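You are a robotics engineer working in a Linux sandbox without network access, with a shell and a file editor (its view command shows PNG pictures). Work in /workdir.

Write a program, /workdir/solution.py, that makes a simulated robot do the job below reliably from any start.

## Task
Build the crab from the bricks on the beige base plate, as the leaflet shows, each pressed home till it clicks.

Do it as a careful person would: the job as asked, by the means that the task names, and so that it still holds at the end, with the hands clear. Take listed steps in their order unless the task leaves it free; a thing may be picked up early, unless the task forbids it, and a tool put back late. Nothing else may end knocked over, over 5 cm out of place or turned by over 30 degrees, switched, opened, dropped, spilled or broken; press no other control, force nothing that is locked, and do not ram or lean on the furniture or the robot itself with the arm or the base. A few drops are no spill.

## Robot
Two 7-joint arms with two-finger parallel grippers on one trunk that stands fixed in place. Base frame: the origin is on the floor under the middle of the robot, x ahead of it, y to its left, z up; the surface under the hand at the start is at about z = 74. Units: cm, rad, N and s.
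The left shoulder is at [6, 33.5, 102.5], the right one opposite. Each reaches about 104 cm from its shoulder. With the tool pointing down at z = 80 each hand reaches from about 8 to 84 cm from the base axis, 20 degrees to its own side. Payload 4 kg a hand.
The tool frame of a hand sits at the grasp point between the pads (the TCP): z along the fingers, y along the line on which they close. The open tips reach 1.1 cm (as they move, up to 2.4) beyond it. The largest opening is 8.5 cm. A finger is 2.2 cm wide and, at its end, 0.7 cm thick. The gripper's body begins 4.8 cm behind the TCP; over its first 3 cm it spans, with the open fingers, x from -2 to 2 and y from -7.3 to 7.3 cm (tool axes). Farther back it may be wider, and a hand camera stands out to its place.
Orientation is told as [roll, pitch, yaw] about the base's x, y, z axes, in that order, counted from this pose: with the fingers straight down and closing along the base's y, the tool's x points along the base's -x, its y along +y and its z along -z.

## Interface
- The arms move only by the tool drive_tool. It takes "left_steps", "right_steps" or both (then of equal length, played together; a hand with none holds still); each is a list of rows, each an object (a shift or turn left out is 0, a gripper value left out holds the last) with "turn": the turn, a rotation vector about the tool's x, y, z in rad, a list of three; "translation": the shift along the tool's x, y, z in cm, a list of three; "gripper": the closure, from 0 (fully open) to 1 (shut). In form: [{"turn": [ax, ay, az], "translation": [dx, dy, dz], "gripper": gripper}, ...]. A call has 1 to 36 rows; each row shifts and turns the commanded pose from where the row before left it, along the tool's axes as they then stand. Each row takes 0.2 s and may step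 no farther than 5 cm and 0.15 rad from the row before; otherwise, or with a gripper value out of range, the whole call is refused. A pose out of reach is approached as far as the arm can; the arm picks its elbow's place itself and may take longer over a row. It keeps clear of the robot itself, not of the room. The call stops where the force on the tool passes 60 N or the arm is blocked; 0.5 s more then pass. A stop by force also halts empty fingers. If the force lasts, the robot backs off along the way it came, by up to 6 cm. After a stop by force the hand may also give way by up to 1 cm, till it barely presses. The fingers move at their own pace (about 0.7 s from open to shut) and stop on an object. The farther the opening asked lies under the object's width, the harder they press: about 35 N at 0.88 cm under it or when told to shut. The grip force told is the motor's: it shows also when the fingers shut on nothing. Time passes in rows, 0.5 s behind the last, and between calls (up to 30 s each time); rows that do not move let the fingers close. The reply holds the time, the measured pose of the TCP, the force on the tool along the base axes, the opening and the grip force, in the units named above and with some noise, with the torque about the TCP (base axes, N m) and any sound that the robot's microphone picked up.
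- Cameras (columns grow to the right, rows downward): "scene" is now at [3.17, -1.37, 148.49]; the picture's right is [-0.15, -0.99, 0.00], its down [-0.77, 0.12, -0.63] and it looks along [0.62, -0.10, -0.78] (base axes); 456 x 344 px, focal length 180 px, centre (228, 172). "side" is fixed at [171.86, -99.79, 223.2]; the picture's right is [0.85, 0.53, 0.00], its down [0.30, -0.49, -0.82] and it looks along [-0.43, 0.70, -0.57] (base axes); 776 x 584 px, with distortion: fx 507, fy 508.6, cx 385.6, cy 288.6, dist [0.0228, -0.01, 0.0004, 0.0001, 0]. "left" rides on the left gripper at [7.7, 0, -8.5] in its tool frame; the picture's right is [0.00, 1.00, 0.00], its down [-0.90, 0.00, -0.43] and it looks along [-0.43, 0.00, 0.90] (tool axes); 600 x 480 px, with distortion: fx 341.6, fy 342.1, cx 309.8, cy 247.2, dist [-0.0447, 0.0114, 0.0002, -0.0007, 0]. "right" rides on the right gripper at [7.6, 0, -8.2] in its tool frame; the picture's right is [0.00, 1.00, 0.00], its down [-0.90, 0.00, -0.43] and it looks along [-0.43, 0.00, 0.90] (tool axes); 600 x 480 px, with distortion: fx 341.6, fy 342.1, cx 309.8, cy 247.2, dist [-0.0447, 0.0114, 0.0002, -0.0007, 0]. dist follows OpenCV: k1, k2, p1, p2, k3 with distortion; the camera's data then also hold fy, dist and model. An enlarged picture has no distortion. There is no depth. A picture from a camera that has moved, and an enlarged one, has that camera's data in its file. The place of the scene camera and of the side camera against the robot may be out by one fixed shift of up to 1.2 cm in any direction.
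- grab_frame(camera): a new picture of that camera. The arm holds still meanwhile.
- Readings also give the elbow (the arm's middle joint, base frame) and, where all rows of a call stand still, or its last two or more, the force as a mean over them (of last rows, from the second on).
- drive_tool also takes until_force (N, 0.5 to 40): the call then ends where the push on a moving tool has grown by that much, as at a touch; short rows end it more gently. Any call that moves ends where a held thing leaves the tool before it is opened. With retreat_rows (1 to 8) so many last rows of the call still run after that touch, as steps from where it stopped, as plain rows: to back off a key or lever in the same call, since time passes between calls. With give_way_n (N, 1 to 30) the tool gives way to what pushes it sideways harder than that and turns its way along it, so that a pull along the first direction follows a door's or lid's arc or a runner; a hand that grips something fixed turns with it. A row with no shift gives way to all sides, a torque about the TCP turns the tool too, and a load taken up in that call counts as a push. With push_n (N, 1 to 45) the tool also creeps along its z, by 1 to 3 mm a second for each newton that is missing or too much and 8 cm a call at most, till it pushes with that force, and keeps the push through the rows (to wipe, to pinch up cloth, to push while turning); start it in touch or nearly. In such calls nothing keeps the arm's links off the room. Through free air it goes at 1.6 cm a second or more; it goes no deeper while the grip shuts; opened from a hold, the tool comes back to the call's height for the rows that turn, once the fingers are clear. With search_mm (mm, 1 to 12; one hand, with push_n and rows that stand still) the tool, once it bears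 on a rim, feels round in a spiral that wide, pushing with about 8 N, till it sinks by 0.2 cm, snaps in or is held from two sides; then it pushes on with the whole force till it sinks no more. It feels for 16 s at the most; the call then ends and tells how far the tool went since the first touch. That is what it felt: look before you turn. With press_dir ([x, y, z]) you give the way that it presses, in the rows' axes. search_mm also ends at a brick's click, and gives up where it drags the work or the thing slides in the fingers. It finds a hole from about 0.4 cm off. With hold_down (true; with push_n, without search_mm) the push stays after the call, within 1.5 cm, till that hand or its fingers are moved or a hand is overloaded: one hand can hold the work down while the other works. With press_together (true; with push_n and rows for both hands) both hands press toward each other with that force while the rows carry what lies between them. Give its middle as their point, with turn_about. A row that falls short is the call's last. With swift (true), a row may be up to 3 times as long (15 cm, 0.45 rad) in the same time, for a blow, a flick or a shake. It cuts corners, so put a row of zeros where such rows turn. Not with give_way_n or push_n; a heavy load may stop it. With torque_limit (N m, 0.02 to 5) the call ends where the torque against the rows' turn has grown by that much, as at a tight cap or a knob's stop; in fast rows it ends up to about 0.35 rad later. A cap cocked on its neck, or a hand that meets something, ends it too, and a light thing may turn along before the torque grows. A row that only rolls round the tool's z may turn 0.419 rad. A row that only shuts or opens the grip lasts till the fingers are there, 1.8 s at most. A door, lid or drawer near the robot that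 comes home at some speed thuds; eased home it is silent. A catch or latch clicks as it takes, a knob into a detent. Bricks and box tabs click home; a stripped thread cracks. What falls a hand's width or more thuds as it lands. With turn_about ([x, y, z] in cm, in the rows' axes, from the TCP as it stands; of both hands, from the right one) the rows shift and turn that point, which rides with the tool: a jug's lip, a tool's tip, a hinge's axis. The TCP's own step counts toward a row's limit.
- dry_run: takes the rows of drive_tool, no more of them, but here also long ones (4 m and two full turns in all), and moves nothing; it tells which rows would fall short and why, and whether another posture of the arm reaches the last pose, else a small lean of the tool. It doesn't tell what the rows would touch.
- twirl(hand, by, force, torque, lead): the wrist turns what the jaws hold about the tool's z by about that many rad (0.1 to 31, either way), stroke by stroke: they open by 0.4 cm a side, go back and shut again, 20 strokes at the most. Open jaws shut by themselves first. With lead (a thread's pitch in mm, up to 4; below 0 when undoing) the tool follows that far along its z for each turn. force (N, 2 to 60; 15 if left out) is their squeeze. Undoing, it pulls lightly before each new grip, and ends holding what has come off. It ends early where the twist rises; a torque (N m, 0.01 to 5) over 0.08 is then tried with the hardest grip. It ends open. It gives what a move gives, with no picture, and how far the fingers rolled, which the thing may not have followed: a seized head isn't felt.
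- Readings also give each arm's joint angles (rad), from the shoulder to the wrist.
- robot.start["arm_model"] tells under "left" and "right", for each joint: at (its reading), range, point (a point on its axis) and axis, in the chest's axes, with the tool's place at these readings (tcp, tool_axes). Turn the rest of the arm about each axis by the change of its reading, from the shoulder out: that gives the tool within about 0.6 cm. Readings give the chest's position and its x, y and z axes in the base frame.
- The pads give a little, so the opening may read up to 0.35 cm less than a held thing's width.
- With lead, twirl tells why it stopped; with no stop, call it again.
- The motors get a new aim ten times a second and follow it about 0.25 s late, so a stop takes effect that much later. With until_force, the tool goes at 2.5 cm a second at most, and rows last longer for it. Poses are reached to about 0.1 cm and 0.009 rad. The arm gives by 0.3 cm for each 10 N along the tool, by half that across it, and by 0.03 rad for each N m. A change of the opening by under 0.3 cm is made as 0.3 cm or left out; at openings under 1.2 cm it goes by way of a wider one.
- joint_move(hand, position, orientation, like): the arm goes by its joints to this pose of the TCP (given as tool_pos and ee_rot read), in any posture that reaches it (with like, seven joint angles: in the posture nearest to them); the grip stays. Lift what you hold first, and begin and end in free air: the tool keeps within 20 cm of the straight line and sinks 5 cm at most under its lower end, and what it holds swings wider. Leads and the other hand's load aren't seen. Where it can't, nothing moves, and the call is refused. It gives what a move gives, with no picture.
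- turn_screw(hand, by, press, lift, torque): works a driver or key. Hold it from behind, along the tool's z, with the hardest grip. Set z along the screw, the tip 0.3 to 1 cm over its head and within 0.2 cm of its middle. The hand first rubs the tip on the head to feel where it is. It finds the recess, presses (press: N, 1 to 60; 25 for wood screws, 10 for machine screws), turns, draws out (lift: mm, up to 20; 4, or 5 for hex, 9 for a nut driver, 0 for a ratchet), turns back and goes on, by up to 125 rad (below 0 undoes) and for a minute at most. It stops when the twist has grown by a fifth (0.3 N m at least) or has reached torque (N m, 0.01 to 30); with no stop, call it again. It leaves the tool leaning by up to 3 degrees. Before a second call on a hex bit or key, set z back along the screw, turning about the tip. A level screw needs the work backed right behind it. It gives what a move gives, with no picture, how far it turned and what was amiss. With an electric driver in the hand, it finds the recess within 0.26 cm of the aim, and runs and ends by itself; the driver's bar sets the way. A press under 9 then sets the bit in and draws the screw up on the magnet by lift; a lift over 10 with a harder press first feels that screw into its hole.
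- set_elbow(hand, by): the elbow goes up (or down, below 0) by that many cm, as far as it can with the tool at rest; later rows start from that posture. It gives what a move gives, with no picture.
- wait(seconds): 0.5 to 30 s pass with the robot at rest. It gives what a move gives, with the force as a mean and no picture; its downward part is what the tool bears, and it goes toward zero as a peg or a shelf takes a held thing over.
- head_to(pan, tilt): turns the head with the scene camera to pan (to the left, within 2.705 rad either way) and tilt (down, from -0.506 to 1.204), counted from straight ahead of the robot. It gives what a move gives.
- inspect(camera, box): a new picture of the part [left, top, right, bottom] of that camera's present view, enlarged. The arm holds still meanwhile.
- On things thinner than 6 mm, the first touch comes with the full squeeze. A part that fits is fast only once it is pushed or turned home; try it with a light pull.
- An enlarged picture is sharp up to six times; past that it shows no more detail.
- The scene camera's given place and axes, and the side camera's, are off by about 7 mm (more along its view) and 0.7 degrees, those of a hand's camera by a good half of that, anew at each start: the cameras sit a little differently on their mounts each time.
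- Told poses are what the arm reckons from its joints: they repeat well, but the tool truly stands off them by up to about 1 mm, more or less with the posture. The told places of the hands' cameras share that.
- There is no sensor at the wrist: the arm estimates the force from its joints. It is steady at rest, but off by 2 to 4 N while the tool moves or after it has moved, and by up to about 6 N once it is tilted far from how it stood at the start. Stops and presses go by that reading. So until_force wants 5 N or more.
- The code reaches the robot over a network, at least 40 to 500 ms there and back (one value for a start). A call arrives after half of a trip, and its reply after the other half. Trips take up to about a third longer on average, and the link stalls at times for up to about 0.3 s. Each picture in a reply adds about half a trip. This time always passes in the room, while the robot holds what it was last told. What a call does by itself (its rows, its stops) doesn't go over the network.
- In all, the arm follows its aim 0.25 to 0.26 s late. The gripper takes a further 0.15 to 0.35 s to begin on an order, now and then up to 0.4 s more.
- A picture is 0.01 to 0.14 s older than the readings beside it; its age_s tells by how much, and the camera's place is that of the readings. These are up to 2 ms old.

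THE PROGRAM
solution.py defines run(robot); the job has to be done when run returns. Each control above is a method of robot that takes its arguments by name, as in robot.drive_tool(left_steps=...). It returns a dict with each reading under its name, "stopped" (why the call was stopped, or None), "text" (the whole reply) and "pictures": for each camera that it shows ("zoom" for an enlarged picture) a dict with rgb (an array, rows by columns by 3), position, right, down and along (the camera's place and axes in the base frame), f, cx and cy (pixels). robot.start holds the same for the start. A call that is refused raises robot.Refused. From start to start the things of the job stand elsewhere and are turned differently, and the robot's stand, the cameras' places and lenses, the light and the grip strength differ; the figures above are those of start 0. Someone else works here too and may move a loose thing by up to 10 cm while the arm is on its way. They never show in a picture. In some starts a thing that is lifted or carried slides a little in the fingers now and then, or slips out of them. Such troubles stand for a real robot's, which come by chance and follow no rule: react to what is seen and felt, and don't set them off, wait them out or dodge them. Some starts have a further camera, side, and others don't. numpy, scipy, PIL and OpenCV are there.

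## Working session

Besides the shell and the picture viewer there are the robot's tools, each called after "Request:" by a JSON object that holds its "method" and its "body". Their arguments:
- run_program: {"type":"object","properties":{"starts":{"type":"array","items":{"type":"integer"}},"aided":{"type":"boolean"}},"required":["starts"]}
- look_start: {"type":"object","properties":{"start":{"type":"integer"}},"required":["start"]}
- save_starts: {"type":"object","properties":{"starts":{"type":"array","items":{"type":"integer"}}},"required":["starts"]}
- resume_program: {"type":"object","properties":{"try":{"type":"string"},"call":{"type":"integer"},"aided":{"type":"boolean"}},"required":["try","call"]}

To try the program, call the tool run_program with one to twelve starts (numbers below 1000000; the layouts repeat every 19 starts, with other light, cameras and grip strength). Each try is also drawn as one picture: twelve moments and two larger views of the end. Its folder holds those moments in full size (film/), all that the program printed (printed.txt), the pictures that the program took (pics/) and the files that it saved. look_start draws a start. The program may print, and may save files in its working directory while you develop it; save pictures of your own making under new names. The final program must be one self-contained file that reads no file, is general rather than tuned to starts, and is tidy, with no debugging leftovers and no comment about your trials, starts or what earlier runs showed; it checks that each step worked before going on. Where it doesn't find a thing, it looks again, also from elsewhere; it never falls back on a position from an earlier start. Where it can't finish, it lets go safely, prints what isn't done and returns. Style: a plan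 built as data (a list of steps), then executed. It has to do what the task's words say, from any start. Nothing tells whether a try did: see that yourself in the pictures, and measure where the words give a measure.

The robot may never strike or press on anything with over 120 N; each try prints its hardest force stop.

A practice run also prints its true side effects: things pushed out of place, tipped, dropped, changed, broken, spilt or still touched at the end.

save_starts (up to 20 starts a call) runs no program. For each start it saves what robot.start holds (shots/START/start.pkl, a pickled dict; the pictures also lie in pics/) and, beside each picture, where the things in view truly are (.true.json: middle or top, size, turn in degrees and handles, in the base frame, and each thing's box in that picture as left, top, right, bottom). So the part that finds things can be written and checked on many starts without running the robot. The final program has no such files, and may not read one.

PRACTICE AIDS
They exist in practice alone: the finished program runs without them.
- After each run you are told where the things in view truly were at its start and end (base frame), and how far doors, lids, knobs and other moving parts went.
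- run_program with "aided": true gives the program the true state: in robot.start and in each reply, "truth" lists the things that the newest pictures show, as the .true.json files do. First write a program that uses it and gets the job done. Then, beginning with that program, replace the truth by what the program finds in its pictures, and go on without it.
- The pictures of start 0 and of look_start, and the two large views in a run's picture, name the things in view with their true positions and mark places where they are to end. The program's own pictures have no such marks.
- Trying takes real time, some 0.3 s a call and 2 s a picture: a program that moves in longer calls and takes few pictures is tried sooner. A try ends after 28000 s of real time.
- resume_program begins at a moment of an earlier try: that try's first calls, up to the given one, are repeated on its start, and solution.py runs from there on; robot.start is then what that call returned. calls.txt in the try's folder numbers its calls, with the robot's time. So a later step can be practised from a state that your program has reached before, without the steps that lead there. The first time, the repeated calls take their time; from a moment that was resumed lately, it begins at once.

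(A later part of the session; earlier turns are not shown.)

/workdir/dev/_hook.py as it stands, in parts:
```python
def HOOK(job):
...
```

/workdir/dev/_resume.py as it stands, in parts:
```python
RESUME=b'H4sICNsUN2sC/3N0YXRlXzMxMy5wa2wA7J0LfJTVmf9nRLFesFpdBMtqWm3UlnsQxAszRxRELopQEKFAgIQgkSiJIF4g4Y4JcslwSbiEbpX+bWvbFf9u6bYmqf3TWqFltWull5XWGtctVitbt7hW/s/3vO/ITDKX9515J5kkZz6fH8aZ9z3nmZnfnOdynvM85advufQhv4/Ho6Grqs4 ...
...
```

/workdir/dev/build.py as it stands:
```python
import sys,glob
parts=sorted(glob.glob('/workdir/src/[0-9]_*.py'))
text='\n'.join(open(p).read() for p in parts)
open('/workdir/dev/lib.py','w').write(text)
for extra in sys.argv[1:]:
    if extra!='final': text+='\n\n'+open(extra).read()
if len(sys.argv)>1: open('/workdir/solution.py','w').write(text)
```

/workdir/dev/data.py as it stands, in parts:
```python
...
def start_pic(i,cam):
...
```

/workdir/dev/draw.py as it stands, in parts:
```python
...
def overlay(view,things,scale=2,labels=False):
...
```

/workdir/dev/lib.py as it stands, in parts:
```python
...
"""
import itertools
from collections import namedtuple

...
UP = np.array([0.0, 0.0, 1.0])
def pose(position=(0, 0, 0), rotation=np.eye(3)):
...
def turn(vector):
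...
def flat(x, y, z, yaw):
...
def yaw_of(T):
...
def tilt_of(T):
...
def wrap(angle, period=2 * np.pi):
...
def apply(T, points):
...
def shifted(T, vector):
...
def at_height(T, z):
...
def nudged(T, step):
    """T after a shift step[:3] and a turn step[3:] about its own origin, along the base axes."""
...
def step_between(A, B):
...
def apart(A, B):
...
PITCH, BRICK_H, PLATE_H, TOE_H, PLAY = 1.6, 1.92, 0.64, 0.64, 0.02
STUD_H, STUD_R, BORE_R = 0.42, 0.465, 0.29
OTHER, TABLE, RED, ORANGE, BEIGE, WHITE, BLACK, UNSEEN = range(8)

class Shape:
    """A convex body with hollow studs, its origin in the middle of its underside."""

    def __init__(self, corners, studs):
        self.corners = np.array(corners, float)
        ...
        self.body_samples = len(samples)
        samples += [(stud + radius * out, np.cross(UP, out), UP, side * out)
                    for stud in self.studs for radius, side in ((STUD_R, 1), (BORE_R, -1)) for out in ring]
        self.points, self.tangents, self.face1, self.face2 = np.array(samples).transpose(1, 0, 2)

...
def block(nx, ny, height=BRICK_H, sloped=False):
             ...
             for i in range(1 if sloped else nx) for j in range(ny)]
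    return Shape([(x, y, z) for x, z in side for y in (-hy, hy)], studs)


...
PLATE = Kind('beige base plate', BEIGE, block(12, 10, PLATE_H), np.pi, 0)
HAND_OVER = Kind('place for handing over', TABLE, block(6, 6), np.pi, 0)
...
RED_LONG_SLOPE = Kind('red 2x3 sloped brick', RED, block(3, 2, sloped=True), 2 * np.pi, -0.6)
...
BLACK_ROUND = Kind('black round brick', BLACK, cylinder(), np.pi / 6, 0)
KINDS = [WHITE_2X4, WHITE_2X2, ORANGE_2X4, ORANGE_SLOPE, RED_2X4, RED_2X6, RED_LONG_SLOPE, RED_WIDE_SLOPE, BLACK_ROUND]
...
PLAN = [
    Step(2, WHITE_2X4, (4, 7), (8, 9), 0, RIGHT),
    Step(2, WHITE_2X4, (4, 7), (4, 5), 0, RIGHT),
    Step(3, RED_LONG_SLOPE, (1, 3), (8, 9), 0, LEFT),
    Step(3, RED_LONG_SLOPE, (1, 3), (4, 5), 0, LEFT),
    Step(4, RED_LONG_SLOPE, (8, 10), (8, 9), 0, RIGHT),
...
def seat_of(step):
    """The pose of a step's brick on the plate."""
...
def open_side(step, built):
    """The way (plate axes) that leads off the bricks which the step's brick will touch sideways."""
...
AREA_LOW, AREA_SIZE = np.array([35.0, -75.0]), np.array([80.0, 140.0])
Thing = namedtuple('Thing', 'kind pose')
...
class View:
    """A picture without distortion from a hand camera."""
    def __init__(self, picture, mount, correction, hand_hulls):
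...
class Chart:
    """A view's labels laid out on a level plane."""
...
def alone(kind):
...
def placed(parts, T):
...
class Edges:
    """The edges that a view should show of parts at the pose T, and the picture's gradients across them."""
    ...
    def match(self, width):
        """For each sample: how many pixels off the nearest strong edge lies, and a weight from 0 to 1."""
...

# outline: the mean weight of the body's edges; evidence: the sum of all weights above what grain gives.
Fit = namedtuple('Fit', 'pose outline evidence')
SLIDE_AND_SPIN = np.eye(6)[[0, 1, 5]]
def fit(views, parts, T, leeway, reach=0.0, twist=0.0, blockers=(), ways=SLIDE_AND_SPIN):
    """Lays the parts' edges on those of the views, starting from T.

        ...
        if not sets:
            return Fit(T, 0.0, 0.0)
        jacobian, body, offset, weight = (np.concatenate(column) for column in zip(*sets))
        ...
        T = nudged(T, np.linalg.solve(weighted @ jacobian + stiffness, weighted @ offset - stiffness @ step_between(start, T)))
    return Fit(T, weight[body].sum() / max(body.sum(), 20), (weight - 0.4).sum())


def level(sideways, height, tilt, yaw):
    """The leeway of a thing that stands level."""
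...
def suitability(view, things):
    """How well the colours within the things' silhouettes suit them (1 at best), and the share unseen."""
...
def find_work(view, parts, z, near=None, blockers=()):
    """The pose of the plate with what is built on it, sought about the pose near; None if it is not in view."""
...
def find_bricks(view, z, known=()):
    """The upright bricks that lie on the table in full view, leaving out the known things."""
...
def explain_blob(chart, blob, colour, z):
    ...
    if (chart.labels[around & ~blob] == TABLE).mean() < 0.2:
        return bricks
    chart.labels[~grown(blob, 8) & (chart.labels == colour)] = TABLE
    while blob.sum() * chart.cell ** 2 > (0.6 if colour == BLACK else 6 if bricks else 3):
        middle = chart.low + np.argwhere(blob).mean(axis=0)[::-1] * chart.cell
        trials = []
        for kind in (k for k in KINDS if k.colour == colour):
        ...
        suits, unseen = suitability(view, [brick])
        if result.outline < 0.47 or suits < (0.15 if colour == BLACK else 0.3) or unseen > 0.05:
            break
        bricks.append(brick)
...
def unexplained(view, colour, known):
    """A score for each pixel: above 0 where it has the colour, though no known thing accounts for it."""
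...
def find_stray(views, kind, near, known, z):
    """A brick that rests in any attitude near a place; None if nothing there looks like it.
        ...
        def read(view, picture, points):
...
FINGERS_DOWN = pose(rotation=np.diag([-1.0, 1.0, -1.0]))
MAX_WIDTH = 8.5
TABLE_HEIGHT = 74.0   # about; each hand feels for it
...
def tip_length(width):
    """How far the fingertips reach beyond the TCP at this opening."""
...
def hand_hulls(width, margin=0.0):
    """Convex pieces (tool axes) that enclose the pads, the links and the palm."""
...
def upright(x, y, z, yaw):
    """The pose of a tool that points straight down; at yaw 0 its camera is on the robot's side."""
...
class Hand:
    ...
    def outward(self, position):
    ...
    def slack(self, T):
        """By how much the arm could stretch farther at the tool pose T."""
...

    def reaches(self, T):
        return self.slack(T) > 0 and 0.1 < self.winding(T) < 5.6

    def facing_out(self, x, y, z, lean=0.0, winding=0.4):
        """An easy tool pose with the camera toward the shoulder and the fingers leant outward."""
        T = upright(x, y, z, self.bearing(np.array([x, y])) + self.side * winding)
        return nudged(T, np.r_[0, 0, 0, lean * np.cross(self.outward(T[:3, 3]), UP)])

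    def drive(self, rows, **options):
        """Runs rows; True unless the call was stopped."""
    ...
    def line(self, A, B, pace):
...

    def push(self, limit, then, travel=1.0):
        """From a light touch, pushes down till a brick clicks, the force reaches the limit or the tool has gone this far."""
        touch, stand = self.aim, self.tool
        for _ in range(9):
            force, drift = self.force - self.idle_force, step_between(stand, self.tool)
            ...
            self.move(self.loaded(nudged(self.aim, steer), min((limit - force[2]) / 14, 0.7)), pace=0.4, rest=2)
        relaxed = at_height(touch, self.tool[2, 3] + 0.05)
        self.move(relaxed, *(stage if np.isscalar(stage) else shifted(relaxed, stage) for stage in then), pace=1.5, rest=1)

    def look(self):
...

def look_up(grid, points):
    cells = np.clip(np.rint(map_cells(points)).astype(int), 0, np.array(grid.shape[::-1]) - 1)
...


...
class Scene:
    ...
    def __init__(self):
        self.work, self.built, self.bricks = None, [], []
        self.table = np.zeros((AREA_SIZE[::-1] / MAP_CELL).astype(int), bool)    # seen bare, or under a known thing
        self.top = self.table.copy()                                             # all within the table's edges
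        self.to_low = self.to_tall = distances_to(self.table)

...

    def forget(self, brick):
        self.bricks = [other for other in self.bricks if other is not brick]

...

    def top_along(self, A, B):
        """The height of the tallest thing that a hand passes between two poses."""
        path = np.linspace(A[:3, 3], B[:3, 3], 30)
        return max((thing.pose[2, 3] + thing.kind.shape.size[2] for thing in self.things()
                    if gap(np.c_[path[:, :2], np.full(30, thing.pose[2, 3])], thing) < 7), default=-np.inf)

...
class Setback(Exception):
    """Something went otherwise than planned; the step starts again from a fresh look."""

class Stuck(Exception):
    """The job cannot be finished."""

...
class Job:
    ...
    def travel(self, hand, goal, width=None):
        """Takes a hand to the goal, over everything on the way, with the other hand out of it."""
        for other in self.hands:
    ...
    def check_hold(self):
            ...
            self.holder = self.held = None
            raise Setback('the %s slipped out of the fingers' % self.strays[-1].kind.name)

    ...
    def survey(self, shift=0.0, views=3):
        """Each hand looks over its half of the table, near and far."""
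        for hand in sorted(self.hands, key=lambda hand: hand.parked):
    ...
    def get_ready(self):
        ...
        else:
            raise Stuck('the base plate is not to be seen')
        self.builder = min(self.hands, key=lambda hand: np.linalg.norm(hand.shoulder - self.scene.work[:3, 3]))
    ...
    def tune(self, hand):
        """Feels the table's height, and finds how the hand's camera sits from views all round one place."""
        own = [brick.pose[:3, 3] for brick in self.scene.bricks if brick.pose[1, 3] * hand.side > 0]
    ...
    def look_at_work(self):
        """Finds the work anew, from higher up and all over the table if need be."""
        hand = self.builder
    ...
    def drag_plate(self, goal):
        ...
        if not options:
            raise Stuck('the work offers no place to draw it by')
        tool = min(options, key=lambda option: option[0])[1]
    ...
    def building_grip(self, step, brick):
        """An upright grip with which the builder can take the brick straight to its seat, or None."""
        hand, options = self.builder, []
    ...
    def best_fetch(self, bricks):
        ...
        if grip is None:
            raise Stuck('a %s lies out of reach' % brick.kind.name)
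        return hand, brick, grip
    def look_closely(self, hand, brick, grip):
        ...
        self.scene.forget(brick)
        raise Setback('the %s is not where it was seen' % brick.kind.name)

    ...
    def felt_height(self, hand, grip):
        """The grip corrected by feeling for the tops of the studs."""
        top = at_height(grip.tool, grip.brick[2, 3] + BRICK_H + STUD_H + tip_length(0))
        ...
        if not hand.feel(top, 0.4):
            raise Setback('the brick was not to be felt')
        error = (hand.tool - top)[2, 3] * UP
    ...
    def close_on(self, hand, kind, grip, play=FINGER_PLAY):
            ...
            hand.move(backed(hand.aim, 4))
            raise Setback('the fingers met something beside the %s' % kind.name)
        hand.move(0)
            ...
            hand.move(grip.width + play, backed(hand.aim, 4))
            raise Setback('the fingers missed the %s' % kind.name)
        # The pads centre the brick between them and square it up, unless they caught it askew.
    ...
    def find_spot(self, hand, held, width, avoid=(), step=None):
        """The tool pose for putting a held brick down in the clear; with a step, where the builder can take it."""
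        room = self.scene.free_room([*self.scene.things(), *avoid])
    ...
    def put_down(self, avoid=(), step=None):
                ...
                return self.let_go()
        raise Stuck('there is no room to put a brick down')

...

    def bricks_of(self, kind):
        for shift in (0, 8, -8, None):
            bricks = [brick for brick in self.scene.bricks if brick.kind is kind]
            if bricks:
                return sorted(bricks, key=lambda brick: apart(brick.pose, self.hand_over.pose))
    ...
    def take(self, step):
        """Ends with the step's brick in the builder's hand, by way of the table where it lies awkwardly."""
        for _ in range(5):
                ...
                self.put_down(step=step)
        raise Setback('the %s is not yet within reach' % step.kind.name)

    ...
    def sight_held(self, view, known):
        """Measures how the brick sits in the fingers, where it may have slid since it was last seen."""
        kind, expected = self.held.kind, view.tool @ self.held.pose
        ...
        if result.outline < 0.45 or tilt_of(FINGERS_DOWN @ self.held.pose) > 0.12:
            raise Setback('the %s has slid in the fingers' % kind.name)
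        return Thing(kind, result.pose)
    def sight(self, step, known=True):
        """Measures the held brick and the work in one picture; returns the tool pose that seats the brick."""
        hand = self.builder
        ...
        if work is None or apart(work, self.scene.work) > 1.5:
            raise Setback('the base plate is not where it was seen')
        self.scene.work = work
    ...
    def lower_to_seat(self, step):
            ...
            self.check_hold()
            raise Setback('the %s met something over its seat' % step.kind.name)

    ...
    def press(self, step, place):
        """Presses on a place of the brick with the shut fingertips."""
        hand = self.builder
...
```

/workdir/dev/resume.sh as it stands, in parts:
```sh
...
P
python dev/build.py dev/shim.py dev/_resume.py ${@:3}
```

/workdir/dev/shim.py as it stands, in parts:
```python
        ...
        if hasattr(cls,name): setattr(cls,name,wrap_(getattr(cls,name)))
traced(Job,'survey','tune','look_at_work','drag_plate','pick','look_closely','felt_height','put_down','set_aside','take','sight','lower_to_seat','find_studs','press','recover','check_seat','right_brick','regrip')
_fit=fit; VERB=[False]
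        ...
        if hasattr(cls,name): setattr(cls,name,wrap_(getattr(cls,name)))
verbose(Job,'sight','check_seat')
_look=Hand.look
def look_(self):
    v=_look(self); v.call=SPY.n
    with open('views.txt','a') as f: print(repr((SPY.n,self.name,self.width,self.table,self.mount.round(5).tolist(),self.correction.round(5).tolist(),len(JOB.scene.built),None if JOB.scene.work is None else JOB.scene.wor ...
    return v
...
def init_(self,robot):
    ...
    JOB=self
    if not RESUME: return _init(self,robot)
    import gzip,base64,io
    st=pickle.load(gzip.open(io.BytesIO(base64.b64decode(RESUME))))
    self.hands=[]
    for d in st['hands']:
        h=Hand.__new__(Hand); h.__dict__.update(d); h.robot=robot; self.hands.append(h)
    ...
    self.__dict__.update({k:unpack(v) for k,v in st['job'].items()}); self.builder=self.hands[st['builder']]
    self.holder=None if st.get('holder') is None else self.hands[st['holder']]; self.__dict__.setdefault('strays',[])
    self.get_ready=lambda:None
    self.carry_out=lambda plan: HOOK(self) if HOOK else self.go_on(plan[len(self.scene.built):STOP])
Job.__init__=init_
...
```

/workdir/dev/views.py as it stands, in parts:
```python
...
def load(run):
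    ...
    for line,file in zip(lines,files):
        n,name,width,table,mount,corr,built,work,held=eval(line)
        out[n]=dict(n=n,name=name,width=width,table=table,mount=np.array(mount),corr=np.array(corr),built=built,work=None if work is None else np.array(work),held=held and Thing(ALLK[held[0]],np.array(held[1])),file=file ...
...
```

View /workdir/dev/a.png

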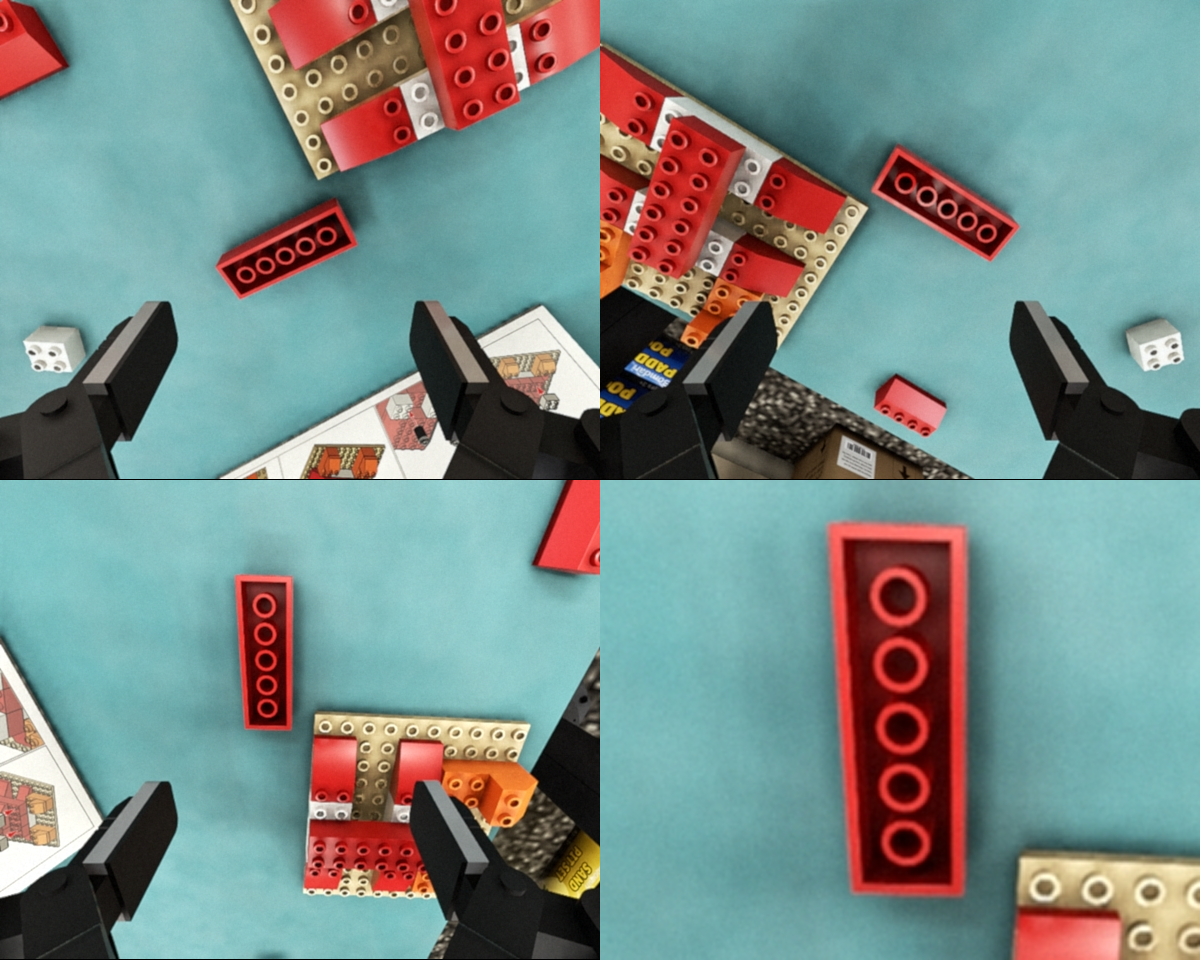

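```bash
cd /workdir; python - <<'E'
p='src/1_model.py'; s=open(p).read()
s=s.replace('''STUD_H, STUD_R, BORE_R = 0.42, 0.465, 0.29
''','''STUD_H, STUD_R, BORE_R, TUBE_R, WALL = 0.42, 0.465, 0.29, 0.66, 0.31
''').replace('''    def __init__(self, corners, studs):''','''    def __init__(self, corners, studs, tubes=()):''')
s=s.replace('''        samples += [(stud + radius * out, np.cross(UP, out), UP, side * out)
                    for stud in self.studs for radius, side in ((STUD_R, 1), (BORE_R, -1)) for out in ring]
''','''        samples += [(point - WALL * (a + b + UP), tangent, -UP, -(a + b + UP)) for point, tangent, a, b in samples[::2]
                    if point[2] < 0.01 and abs(point @ tangent) < abs(self.size @ tangent) - WALL]
        circles = [(stud, UP, STUD_R, BORE_R) for stud in self.studs] + [((x, y, 0), -UP, TUBE_R, STUD_R) for x, y in tubes]
        samples += [(centre + radius * out, np.cross(UP, out), face, side * out)
                    for centre, face, *radii in circles for radius, side in zip(radii, (1, -1)) for out in ring]
''')
s=s.replace('''    return Shape([(x, y, z) for x, z in side for y in (-hy, hy)], studs)''','''    tubes = [((i - nx / 2) * PITCH, (j - ny / 2) * PITCH) for i in range(1, nx) for j in range(1, ny) if height == BRICK_H]
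    return Shape([(x, y, z) for x, z in side for y in (-hy, hy)], studs, tubes)''')
s=s.replace("abs(self.size @ tangent) - WALL]","self.size @ abs(tangent) - WALL]")
s=s.replace('''"""A convex body with hollow studs, its origin''','''"""A convex body with hollow studs on top and tubes below, its origin''')
open(p,'w').write(s)
E
python dev/build.py; cat > dev/t8.py <<'E'
import sys,time,gzip,pickle; sys.path.insert(0,'/workdir/dev')
from views import *
import lib
run=sys.argv[1]; n0=int(sys.argv[2])
D=load(run); st=pickle.load(gzip.open('%s/state_%d.pkl'%(run,n0)))
ns=[n for n in D if n>n0][:3]; views=[view_of(D[n]) for n in ns]
K={k.name:k for k in KINDS}
_,name,last=st['job']['strays'][-1]
d=D[ns[-1]]
known=placed(parts_of(d),d['work'])+[Thing(K[b[1]],b[2]) for b in st['scene']['bricks']]
t=time.time(); r=find_stray(views,K[name],last[:3,3],known,d['table']); print(time.time()-t, r and r.pose.round(2))
sheet([overlay(v,[r] if r else [],1) for v in views],3,'/workdir/dev/a.png')
E
python dev/t8.py runs/018_start6 322
```

```text
10.348432540893555 [[-1.400e-01  9.900e-01  1.000e-02  7.013e+01]
 [ 9.900e-01  1.400e-01  0.000e+00 -2.546e+01]
 [ 0.000e+00  1.000e-02 -1.000e+00  7.629e+01]
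 [ 0.000e+00  0.000e+00  0.000e+00  1.000e+00]]
```

```bash
cd /workdir; python - <<'E'
import pickle,numpy as np
s=pickle.load(open('shots/6/start.pkl','rb'))
m=s['arm_model']['right']
for k in m: print(k,np.round(m[k],2).tolist())
E
grep -h "joint" runs/015_start6/printed.txt | head -2
```

```text
at [-0.31, 0.61, -0.92, 1.4, 0.48, 1.37, 2.52]
range [[-3.05, 3.05], [-2.2, 2.2], [-3.05, 3.05], [0.03, 2.53], [-3.05, 3.05], [-2.04, 2.04], [-3.05, 3.05]]
point [[6.0, -33.0, -12.84], [5.84, -33.51, 0.0], [17.1, -37.75, 17.27], [28.27, -40.89, 34.83], [44.64, -28.58, 30.92], [53.09, -22.56, 28.78], [53.06, -22.53, 12.04]]
axis [[0.0, 0.0, 1.0], [0.3, 0.95, 0.0], [-0.54, 0.17, -0.82], [-0.44, 0.78, 0.45], [-0.8, -0.57, 0.2], [-0.58, 0.82, 0.0], [0.0, -0.0, 1.0]]Traceback (most recent call last):
  File "<stdin>", line 4, in <module>
    return _wrapfunc(a, 'round', decimals=decimals, out=out)
    return _wrapit(obj, method, *args, **kwds)
    result = getattr(arr, method)(*args, **kwds)
numpy._core._exceptions._UFuncOutputCastingError: Cannot cast ufunc 'multiply' output from dtype('float64') to dtype('bool') with casting rule 'same_kind'
```

```bash
cd /workdir; cat > dev/t9.py <<'E'
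import sys; sys.path.insert(0,'/workdir/dev')
from views import *
import lib
def stats(v,b,others):
    e=Edges(v,alone(b.kind),b.pose,others,0.1); o,w=e.match(0.04)
    return 'body %.2f studs %.2f suit %.2f px/cm %.0f'%(w[e.body].mean(),w[~e.body].mean(),suitability(v,[b])[0],np.median(e.scale))
run=sys.argv[1]; D=load(run)
for n in map(int,sys.argv[2:]):
    d=D[n]; v=view_of(d)
    work=find_work(v,parts_of(d),d['table'],d['work']) if d['work'] is not None else None
    work=d['work'] if work is None else work
    bs=find_bricks(v,d['table'],[] if work is None else placed(parts_of(d),work))
    for b in bs: print(n,b.kind.name[:14].ljust(14),b.pose[:3,3].round(1),stats(v,b,[o for o in bs if o is not b]))
E
python dev/t9.py runs/018_start6 324 326 328; python dev/t9.py runs/015_start6 $(python -c "
print(*[eval(l)[0] for l in open('runs/015_start6/views.txt')][8:14])")
```

```text
324 red 2x4 brick  [ 70.4 -26.8  74.1] body 0.60 studs 0.28 suit 1.00 px/cm 14
324 red 2x4 sloped [ 70.3 -23.8  74. ] body 0.56 studs 0.37 suit 0.98 px/cm 15
326 red 2x4 sloped [ 53.3 -36.7  73.9] body 0.74 studs 0.52 suit 0.93 px/cm 11
326 red 2x3 sloped [ 70.4 -28.3  74. ] body 0.55 studs 0.25 suit 0.97 px/cm 15
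326 red 2x4 sloped [ 69.5 -23.9  74. ] body 0.51 studs 0.37 suit 0.98 px/cm 16
328 red 2x4 sloped [ 70.1 -24.8  74. ] body 0.52 studs 0.24 suit 0.99 px/cm 15
328 red 2x4 sloped [ 70.7 -27.   74. ] body 0.57 studs 0.36 suit 0.99 px/cm 16Traceback (most recent call last):
  File "<string>", line 2, in <module>
    print(*[eval(l)[0] for l in open('runs/015_start6/views.txt')][8:14])
            ~~~~^^^
  File "<string>", line 1, in <module>
NameError: name 'np' is not defined
```

```bash
cd /workdir; python dev/t9.py runs/015_start6 $(cut -d, -f1 runs/015_start6/views.txt | tr -d '(' | sed -n 9,16p) | awk '{print $1,$2,$3,$4,$(NF-6),$(NF-4),$(NF-2),$NF}' | column -c 200; sed -n 1,60p dev/t5.py
```

```text
import sys,time; sys.path.insert(0,'/workdir/dev')
from draw import *; from data import *; from sheet import sheet
ims=[]
for i in map(int,sys.argv[1:]):
  for cam in ('left','right'):
    p,s=start_pic(i,cam)
    tool=pose(s[cam+'_tool_pos'],Rotation.from_euler('xyz',s[cam+'_ee_rot']).as_matrix())@FINGERS_DOWN
    axes=np.array([p['right'],p['down'],p['along']]).T
    mount=np.linalg.inv(tool)@pose(p['position'],Rotation.from_matrix(axes).as_matrix())
    t0=time.time(); v=View(p,mount,np.eye(4),hand_hulls(8.5,0.6)); t1=time.time()
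    W=find_work(v,alone(PLATE),74.0); t2=time.time()
    known=[Thing(PLATE,W)] if W is not None else []
    B=find_bricks(v,74.0,known); t3=time.time()
    T=truth(i); tp=[t for t in T if 'plate' in t['name']][0]
    print(i,cam,'%.2f %.2f %.2f'%(t1-t0,t2-t1,t3-t2),None if W is None else (W[:3,3].round(1),np.degrees(yaw_of(W)).round(1)),tp['centre'],tp['yaw'])
    for b in B:
        t=min(T,key=lambda t:np.hypot(*(np.array(t['centre'][:2])-b.pose[:2,3])))
        d=np.array(t['centre'][:2])-b.pose[:2,3]
        print('   ',b.kind.name,b.pose[:3,3].round(1),np.degrees(yaw_of(b.pose)).round(),'|',(t['name'],d.round(1),t['yaw']) if np.hypot(*d)<2.5 else '')
    ims.append(overlay(v,known+B,1))
sheet(ims,2,'/workdir/dev/a.png')bash: column: command not found
```

```bash
cd /workdir; sed -i 's/eval(line)/eval(line,{"np":np})/' dev/views.py; python dev/t9.py runs/015_start6 $(cut -d, -f1 runs/015_start6/views.txt | tr -d '(' | sed -n 9,16p) | awk '{print $1,$2,$3,$4,$(NF-6),$(NF-4),$(NF-2),$NF}' | paste - - - | cut -c1-200
```

```text
27 red 2x3 sloped 0.70 0.55 0.94 9	27 red 2x3 sloped 0.68 0.50 0.96 10	27 red 2x4 sloped 0.66 0.57 0.98 11
27 red 2x6 brick 0.67 0.54 0.94 9	27 red 2x6 brick 0.68 0.57 0.98 9	27 red 2x3 sloped 0.66 0.55 0.90 8
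27 orange 2x2 slo 0.75 0.55 0.98 10	27 white 2x4 bric 0.54 0.30 0.64 12	29 red 2x3 sloped 0.73 0.65 0.99 13
29 red 2x6 brick 0.75 0.53 0.97 11	29 red 2x6 brick 0.64 0.58 0.99 13	29 red 2x3 sloped 0.69 0.57 0.97 10
29 white 2x2 bric 0.79 0.46 0.99 10	31 red 2x3 sloped 0.71 0.58 0.94 10	31 red 2x3 sloped 0.66 0.56 0.94 9
31 red 2x4 brick 0.67 0.58 0.93 8	31 orange 2x4 bri 0.75 0.55 0.97 9	31 orange 2x2 slo 0.71 0.61 0.94 11
31 white 2x4 bric 0.79 0.51 0.99 11	34 red 2x6 brick 0.74 0.64 0.98 9	34 red 2x3 sloped 0.72 0.55 0.96 8
34 red 2x4 brick 0.69 0.61 0.94 7	34 red 2x4 sloped 0.64 0.63 0.97 9	34 orange 2x4 bri 0.77 0.64 0.98 11
34 orange 2x2 slo 0.75 0.59 0.98 9	34 white 2x2 bric 0.78 0.44 0.99 11	34 white 2x4 bric 0.79 0.50 0.97 9
34 black round br 0.77 0.70 0.46 11	34 black round br 0.72 0.56 0.47 10	36 red 2x3 sloped 0.66 0.61 0.98 10
36 red 2x4 brick 0.70 0.60 0.97 9	36 orange 2x4 bri 0.78 0.69 0.99 10	36 orange 2x2 slo 0.76 0.68 0.99 12
36 white 2x4 bric 0.85 0.60 0.99 12	36 white 2x4 bric 0.88 0.57 0.99 12	38 red 2x3 sloped 0.71 0.63 0.97 10
38 red 2x4 brick 0.78 0.62 0.96 9	38 orange 2x4 bri 0.76 0.63 0.99 9	38 orange 2x2 slo 0.78 0.71 0.99 12
38 white 2x4 bric 0.86 0.58 0.98 11		
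```

```bash
cd /workdir; cat > dev/t10.py <<'E'
import sys,time,os; sys.path.insert(0,'/workdir/dev')
from draw import *; from data import *
rows=[]
for i in sorted(map(int,os.listdir('/workdir/shots'))):
  for cam in ('left','right'):
    p,s=start_pic(i,cam)
    tool=pose(s[cam+'_tool_pos'],Rotation.from_euler('xyz',s[cam+'_ee_rot']).as_matrix())@FINGERS_DOWN
    axes=np.array([p['right'],p['down'],p['along']]).T
    mount=np.linalg.inv(tool)@pose(p['position'],Rotation.from_matrix(axes).as_matrix())
    v=View(p,mount,np.eye(4),hand_hulls(8.5,0.6))
    W=find_work(v,alone(PLATE),74.0)
    B=find_bricks(v,74.0,[Thing(PLATE,W)] if W is not None else [])
    for b in B:
        e=Edges(v,alone(b.kind),b.pose,[o for o in B if o is not b],0.1)
        if e.count<20: continue
        o,w=e.match(0.04); rows.append((round(w.mean(),2),round(w[e.body].mean(),2),round(w[~e.body].mean(),2),i,cam,b.kind.name,b.pose[:2,3].round().tolist(),round(np.median(e.scale))))
rows.sort(); print(len(rows))
for r in rows[:28]: print(*r)
print(np.percentile([r[0] for r in rows],[10,25,50,75]))
E
python dev/t10.py
```

```text
317
0.33 0.56 0.13 3 right white 2x4 brick [91.0, -38.0] 7
0.35 0.47 0.25 3 right white 2x4 brick [89.0, -24.0] 8
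0.38 0.48 0.29 15 right white 2x4 brick [92.0, -32.0] 6
0.41 0.52 0.31 17 left white 2x4 brick [90.0, 5.0] 7
0.46 0.63 0.23 8 left white 2x2 brick [57.0, 19.0] 8
0.48 0.64 0.33 8 left white 2x4 brick [69.0, 11.0] 7
0.48 0.68 0.23 12 left white 2x2 brick [52.0, 18.0] 8
0.49 0.63 0.37 3 left white 2x4 brick [72.0, 8.0] 7
0.5 0.54 0.4 3 right black round brick [47.0, -48.0] 13
0.5 0.64 0.31 3 left white 2x2 brick [55.0, 11.0] 8
0.5 0.71 0.3 13 left white 2x2 brick [53.0, 16.0] 10
0.51 0.57 0.4 2 left red 2x4 sloped brick [65.0, 25.0] 8
0.51 0.62 0.41 15 left white 2x4 brick [73.0, 29.0] 7
0.52 0.65 0.4 13 left white 2x4 brick [72.0, 12.0] 8
0.52 0.65 0.41 2 left white 2x4 brick [71.0, 7.0] 8
0.53 0.54 0.52 0 right red 2x6 brick [83.0, -30.0] 7
0.53 0.56 0.44 2 left orange 2x2 sloped brick [72.0, 16.0] 8
0.53 0.58 0.4 2 left black round brick [60.0, 25.0] 9
0.53 0.58 0.48 8 left red 2x4 brick [83.0, 20.0] 6
0.53 0.59 0.45 14 right white 2x2 brick [78.0, -36.0] 7
0.53 0.61 0.47 15 left white 2x4 brick [73.0, 11.0] 8
0.53 0.64 0.44 3 left red 2x4 brick [89.0, 25.0] 6
0.53 0.65 0.44 12 left white 2x4 brick [71.0, 10.0] 7
0.53 0.69 0.4 2 left red 2x4 brick [92.0, 18.0] 7
0.54 0.58 0.45 2 right red 2x3 sloped brick [80.0, -29.0] 7
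0.54 0.58 0.5 2 right red 2x6 brick [72.0, -32.0] 8
0.54 0.59 0.43 2 left black round brick [67.0, 17.0] 8
0.54 0.59 0.43 3 left black round brick [53.0, 27.0] 8
[0.55 0.6  0.64 0.67]
```

```bash
cd /workdir; cat > src/5_grips.py <<'E'
# ------------------------------------------------------------------ gripping

TIP_HEIGHT = 0.7      # of the fingertips over the underside of a gripped brick
FINGER_PLAY = 1.3     # by which the open fingers are wider than what they are to grip
LOOK_BACK = 9.0       # how far a hand stands off a brick to look at it
LEANS = (-0.62, 1.2)  # how far a hand can lean over the table; above 0 its camera is on the upper side

# tool: the hand's pose; brick: the brick's pose that goes with it; width: of what is gripped.
Grip = namedtuple('Grip', 'tool brick width')


def hand_points(width):
    """Points (tool axes) on the parts of a hand that may meet something beside a brick."""
    tip, half = tip_length(width), width / 2
    corners = np.array([(0, 0), (0.75, 0), (1.4, -1.2), (1.9, -3.5), (4.0, -4.0)]) + (half, tip)
    outline = np.vstack([np.linspace(a, b, 4) for a, b in zip(corners, corners[1:])])
    fingers = [(x, side * y, z) for x in (-1.1, 0, 1.1) for side in (1, -1) for y, z in outline]
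    camera = [(x, y, -6.5) for x in (5, 8, 11) for y in (-2.5, 0, 2.5)]
    body = [(x, y, z) for z, r in ((-4.8, 2), (-8, 4), (-12, 4.6), (-16, 4.6)) for x in (-r, r) for y in (-3, 0, 3)]
    return np.array(fingers + camera + body)


def hold_pose(kind, spin, by_studs=False, slide=0.0):
    """The tool's pose in a brick's axes, and the width that it grips."""
    width = PITCH + 2 * STUD_R if by_studs else 2 * kind.shape.size[int(abs(np.cos(spin)) > 0.5)]
    height = BRICK_H + 0.1 if by_studs else TIP_HEIGHT
    return upright(kind.hold + slide, 0, height + tip_length(width), spin), width


def press_places(kind):
    """Where the shut fingertips press a brick (its axes): over its middle first, then toward either end."""
    x, y, top = kind.shape.size
    if kind is RED_LONG_SLOPE:
        return list(np.array([(1.1, 0, BRICK_H - 0.33), (1.8, 0, BRICK_H - 0.61), (-1.4, 0, top)]))
    middle = np.array([kind.shape.studs[:, 0].mean() / 2, 0, top])
    along = np.array([x - PITCH, 0, 0] if x > y else [0, y - PITCH, 0]).clip(0)
    return [middle, middle + along, middle - along]


def likenesses(brick):
    """The poses at which a brick looks just as it lies."""
    return [brick.pose @ flat(0, 0, 0, yaw) for yaw in np.arange(0, 2 * np.pi - 0.01, brick.kind.period)]


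def backed(tool, by):
    return tool @ pose((0, 0, -by))


def leaned(hand, grip):
    """The grip with the fingers leant outward as far as the arm needs to reach it; None if it cannot."""
    tip = tip_length(grip.width)
    point, axis = apply(grip.tool, (0, 0, tip)), np.cross(hand.outward(grip.tool[:3, 3]), UP)
    for lean in np.arange(0, 0.7, 0.02):
        rotation = turn(lean * axis) @ grip.tool[:3, :3]
        dip = ((grip.width + FINGER_PLAY) / 2 + 0.75) * abs(rotation[2, 1]) + 1.1 * abs(rotation[2, 0])
        tool = backed(pose(point + max(0, hand.table + dip + 0.1 - point[2]) * UP, rotation), tip)
        if min(hand.slack(tool), hand.slack(backed(tool, LOOK_BACK))) > 0:
            return grip._replace(tool=tool) if hand.reaches(tool) else None
    return None


def resting(held):
    """The tool's pose over a spot on the table that sets the held brick down as upright as the hand can lean.

    A brick that is gripped by its top and bottom is stood on its end, from where it can be righted.
    """
    up = held.pose[:3, 2]
    if abs(up[1]) > 0.7:
        up = held.pose[:3, 0] * np.sign(held.pose[0, 0] - held.pose[2, 0])
    lean = np.arctan2(up[0], -up[2])
    if LEANS[0] < lean < LEANS[1] and abs(held.pose[1, 2]) < 0.7:
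        return np.linalg.inv(held.pose)
    tool = FINGERS_DOWN @ pose(rotation=turn((0, np.clip(lean, *LEANS), 0)))
    points = apply(tool @ held.pose, held.kind.shape.outer)
    return shifted(tool, -np.r_[points[:, :2].mean(axis=0), points[:, 2].min()])


def righting_grips(brick):
    """Grips on a brick in any attitude, with costs: low if they hold well and then leave the brick upright."""
    kind, shape, T = brick.kind, brick.kind.shape, brick.pose
    if kind is BLACK_ROUND:
        T = T @ flat(0, 0, 0, np.arctan2(-T[2, 0], T[2, 1]))
    skin, normals, areas = shape.skin(np.random.default_rng(0), 800)
    for axis, sign, lean in itertools.product(range(3), (1, -1), (LEANS[0], -0.3, 0, 0.3)):
        y, width = sign * T[:3, axis], shape.size[axis] * (2 if axis < 2 else 1)
        if abs(y[2]) > 0.65 or width > MAX_WIDTH - FINGER_PLAY:
            continue
        x = np.cross(UP, y) / np.linalg.norm(y[:2])
        centred = pose(apply(T, shape.size * UP / 2), np.c_[x, y, np.cross(x, y)] @ turn((0, lean, 0)))
        for aside, depth in itertools.product((-2.4, -1.2, -0.6, 0, 0.6, 1.2, 2.4), (-1.0, -0.4, 0.2, 0.8)):
            tool = centred @ pose((aside, 0, depth - tip_length(width)))
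            held = Thing(kind, np.linalg.inv(tool) @ T)
            points = apply(held.pose, skin)
            under_pad = (abs(points[:, 0]) < 1.0) & (points[:, 2] < tip_length(width) - 0.1)
            hold = min(areas[under_pad & (side * normals[:, axis] > 0.85)].sum() for side in (1, -1))
            rest = resting(held)
            if hold > 0.5 and apply(rest, hand_points(width + FINGER_PLAY))[:, 2].min() > 0.2:
                after = rest @ held.pose
                askew = tilt_of(after) + 1.5 * (tilt_of(after) > 0.7) + (axis == 2) * (1 + 5 * abs(after[2, 1]))
                awkward = 0.5 * abs(lean) + abs(y[2]) + 0.3 * (1 + rest[2, 2]) + 0.15 * abs(aside)
                yield askew + awkward - 0.4 * min(hold, 2.5), Grip(tool, T, width)

E
git mv 2>/dev/null; mv src/5_job.py dev/old_job.py
cat > src/6_job.py <<'E'

# ------------------------------------------------------------------ the job

ATTEMPTS = 12         # at one step, before the job is given up
# The radii of the rings in which a brick feels for its studs, and a turn that goes with them.
RINGS = [((0.14, 0.24), 0), ((0.1, 0.2, 0.32), 0.012), ((0.1, 0.2, 0.32), -0.012), ((0.28, 0.4, 0.5), 0)]


class Setback(Exception):
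    """Something went otherwise than planned; the step starts again from a fresh look."""


class Stuck(Exception):
    """The job cannot be finished."""


class Job:
    def __init__(self, robot):
        self.hands = [Hand(robot, 'right'), Hand(robot, 'left')]
        self.builder, self.scene = self.hands[0], Scene()
        self.hand_over = None
        self.holder = self.held = None      # the hand with a brick, and that brick in the tool's axes
        self.strays = []                    # bricks that do not stand on the table, each where it was last known
        self.setbacks = 0                   # so far in the present step
        self.random = np.random.default_rng(0)

    def choose(self, options):
        """Of (cost, choice) pairs the cheapest; after setbacks other good ones get their chance too."""
        doubt = 0.15 * min(max(self.setbacks - 1, 0), 4)
        return min(options, key=lambda option: option[0] + doubt * self.random.normal(), default=(np.inf, None))

    # -------------------------------------------------- getting about

    def travel(self, hand, goal, width=None):
        """Takes a hand to the goal, over everything on the way, with the other hand out of it."""
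        for other in self.hands:
            if other is not hand:
                self.park(other)
        self.pass_over(hand, goal, width)

    def pass_over(self, hand, goal, width=None):
        ends, below = (hand.aim, goal), 2.5
        if hand is self.holder:
            corners = apply(self.held.pose, self.held.kind.shape.corners)
            below = 0.3 - min((corners @ T[2, :3]).min() for T in [hand.aim, *hand.line(*ends, 4.0)])
        margin = 7 + 8 * max(np.linalg.norm(T[:2, 2]) for T in ends)
        height = max(self.scene.top_along(*ends, margin), hand.table + 2) + below + 0.8
        path = [at_height(T, height) if hand is self.holder or T[2, 2] > -0.7 else backed(T, (T[2, 3] - height) / T[2, 2])
                for T in ends if T[2, 3] < height - 0.05]
        arrived = hand.move(*path, goal, width=width, rest=1)
        self.check_hold()
        if not arrived or not hand.stands_at(goal):
            raise Setback('the %s hand did not get where it was sent' % hand.name)

    def check_hold(self):
        if self.holder and self.holder.width < 1.0:
            self.strays.append(Thing(self.held.kind, self.holder.tool @ self.held.pose))
            self.holder = self.held = None
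            raise Setback('the %s slipped out of the fingers' % self.strays[-1].kind.name)

    def park(self, hand):
        if not hand.parked:
            winding = np.clip(hand.winding(hand.aim), 0.3, 5.4)
            self.pass_over(hand, hand.facing_out(50, 36 * hand.side, hand.table + 20, winding=winding))
            hand.parked = True

    def look(self, hand):
        view = hand.look()
        held = [Thing(self.held.kind, view.tool @ self.held.pose)] if hand is self.holder else []
        return view, self.scene.update(view, hand.table, held)

    def look_from(self, hand, T):
        """Looks from a tool pose, drawn toward the shoulder if it is out of reach."""
        T = shifted(T, hand.outward(T[:3, 3]) * min(hand.slack(T) - 1, 0))
        self.travel(hand, T, width=None if hand is self.holder else MAX_WIDTH)
        return self.look(hand)

    def look_round(self, hand, place, height, offset):
        """Looks at a place from three sides; returns the views and what each showed."""
        windings = sorted((0.5, 2.6, 4.7), reverse=bool(hand.winding(hand.aim) > 2.6))
        poses = [hand.facing_out(*place[:2], hand.table + height, winding=winding) for winding in windings]
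        return zip(*[self.look_from(hand, shifted(T, -offset * T[:3, 0])) for T in poses])

    def survey(self, shift=0.0, count=3):
        """Each hand looks over its half of the table, near and far."""
        stands = ((56, 20 + shift, 0.0), (72, 28 - shift, 0.2), (70, 8 + shift, 0.3))[:count]
        return [self.look_from(hand, hand.facing_out(x, y * hand.side, hand.table + 24, lean))[0]
                for hand in sorted(self.hands, key=lambda hand: hand.parked) for x, y, lean in stands]

    # -------------------------------------------------- getting ready

    def get_ready(self):
        self.survey(*((self.random.uniform(-8, 8), 3) if self.setbacks else (0, 1)))
        if self.scene.work is None:
            raise Setback('the base plate is not to be seen')
        self.builder = min(self.hands, key=lambda hand: np.linalg.norm(hand.shoulder - self.scene.work[:3, 3]))
        for hand in sorted(self.hands, key=lambda hand: hand.parked):
            if not hand.calibrated:
                self.tune(hand)
        self.scene.bricks = []
        self.survey()

    def tune(self, hand):
        """Feels the table's height, and finds how the hand's camera sits from views all round one place."""
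        own = [brick.pose[:3, 3] for brick in self.scene.bricks if brick.pose[1, 3] * hand.side > 0]
        place = np.median(own, axis=0) if own and hand is not self.builder and self.setbacks < 2 else self.scene.work[:3, 3]
        place = place - hand.outward(place) * max(np.linalg.norm((place - hand.shoulder)[:2]) - 63, 0)
        room = self.scene.free_room(self.scene.things())
        spots = map_spots(room >= min(3.5, room.max()))
        spot = spots[np.linalg.norm(spots - (place - 5 * hand.outward(place))[:2], axis=1).argmin()]
        self.travel(hand, hand.facing_out(*spot, TABLE_HEIGHT + 5.5), width=1.0)
        if not hand.feel(hand.tool, 5) or abs(hand.tool[2, 3] - tip_length(hand.width) - TABLE_HEIGHT) > 0.8:
            raise Setback('the table was not to be felt')
        hand.table = hand.tool[2, 3] - tip_length(hand.width)
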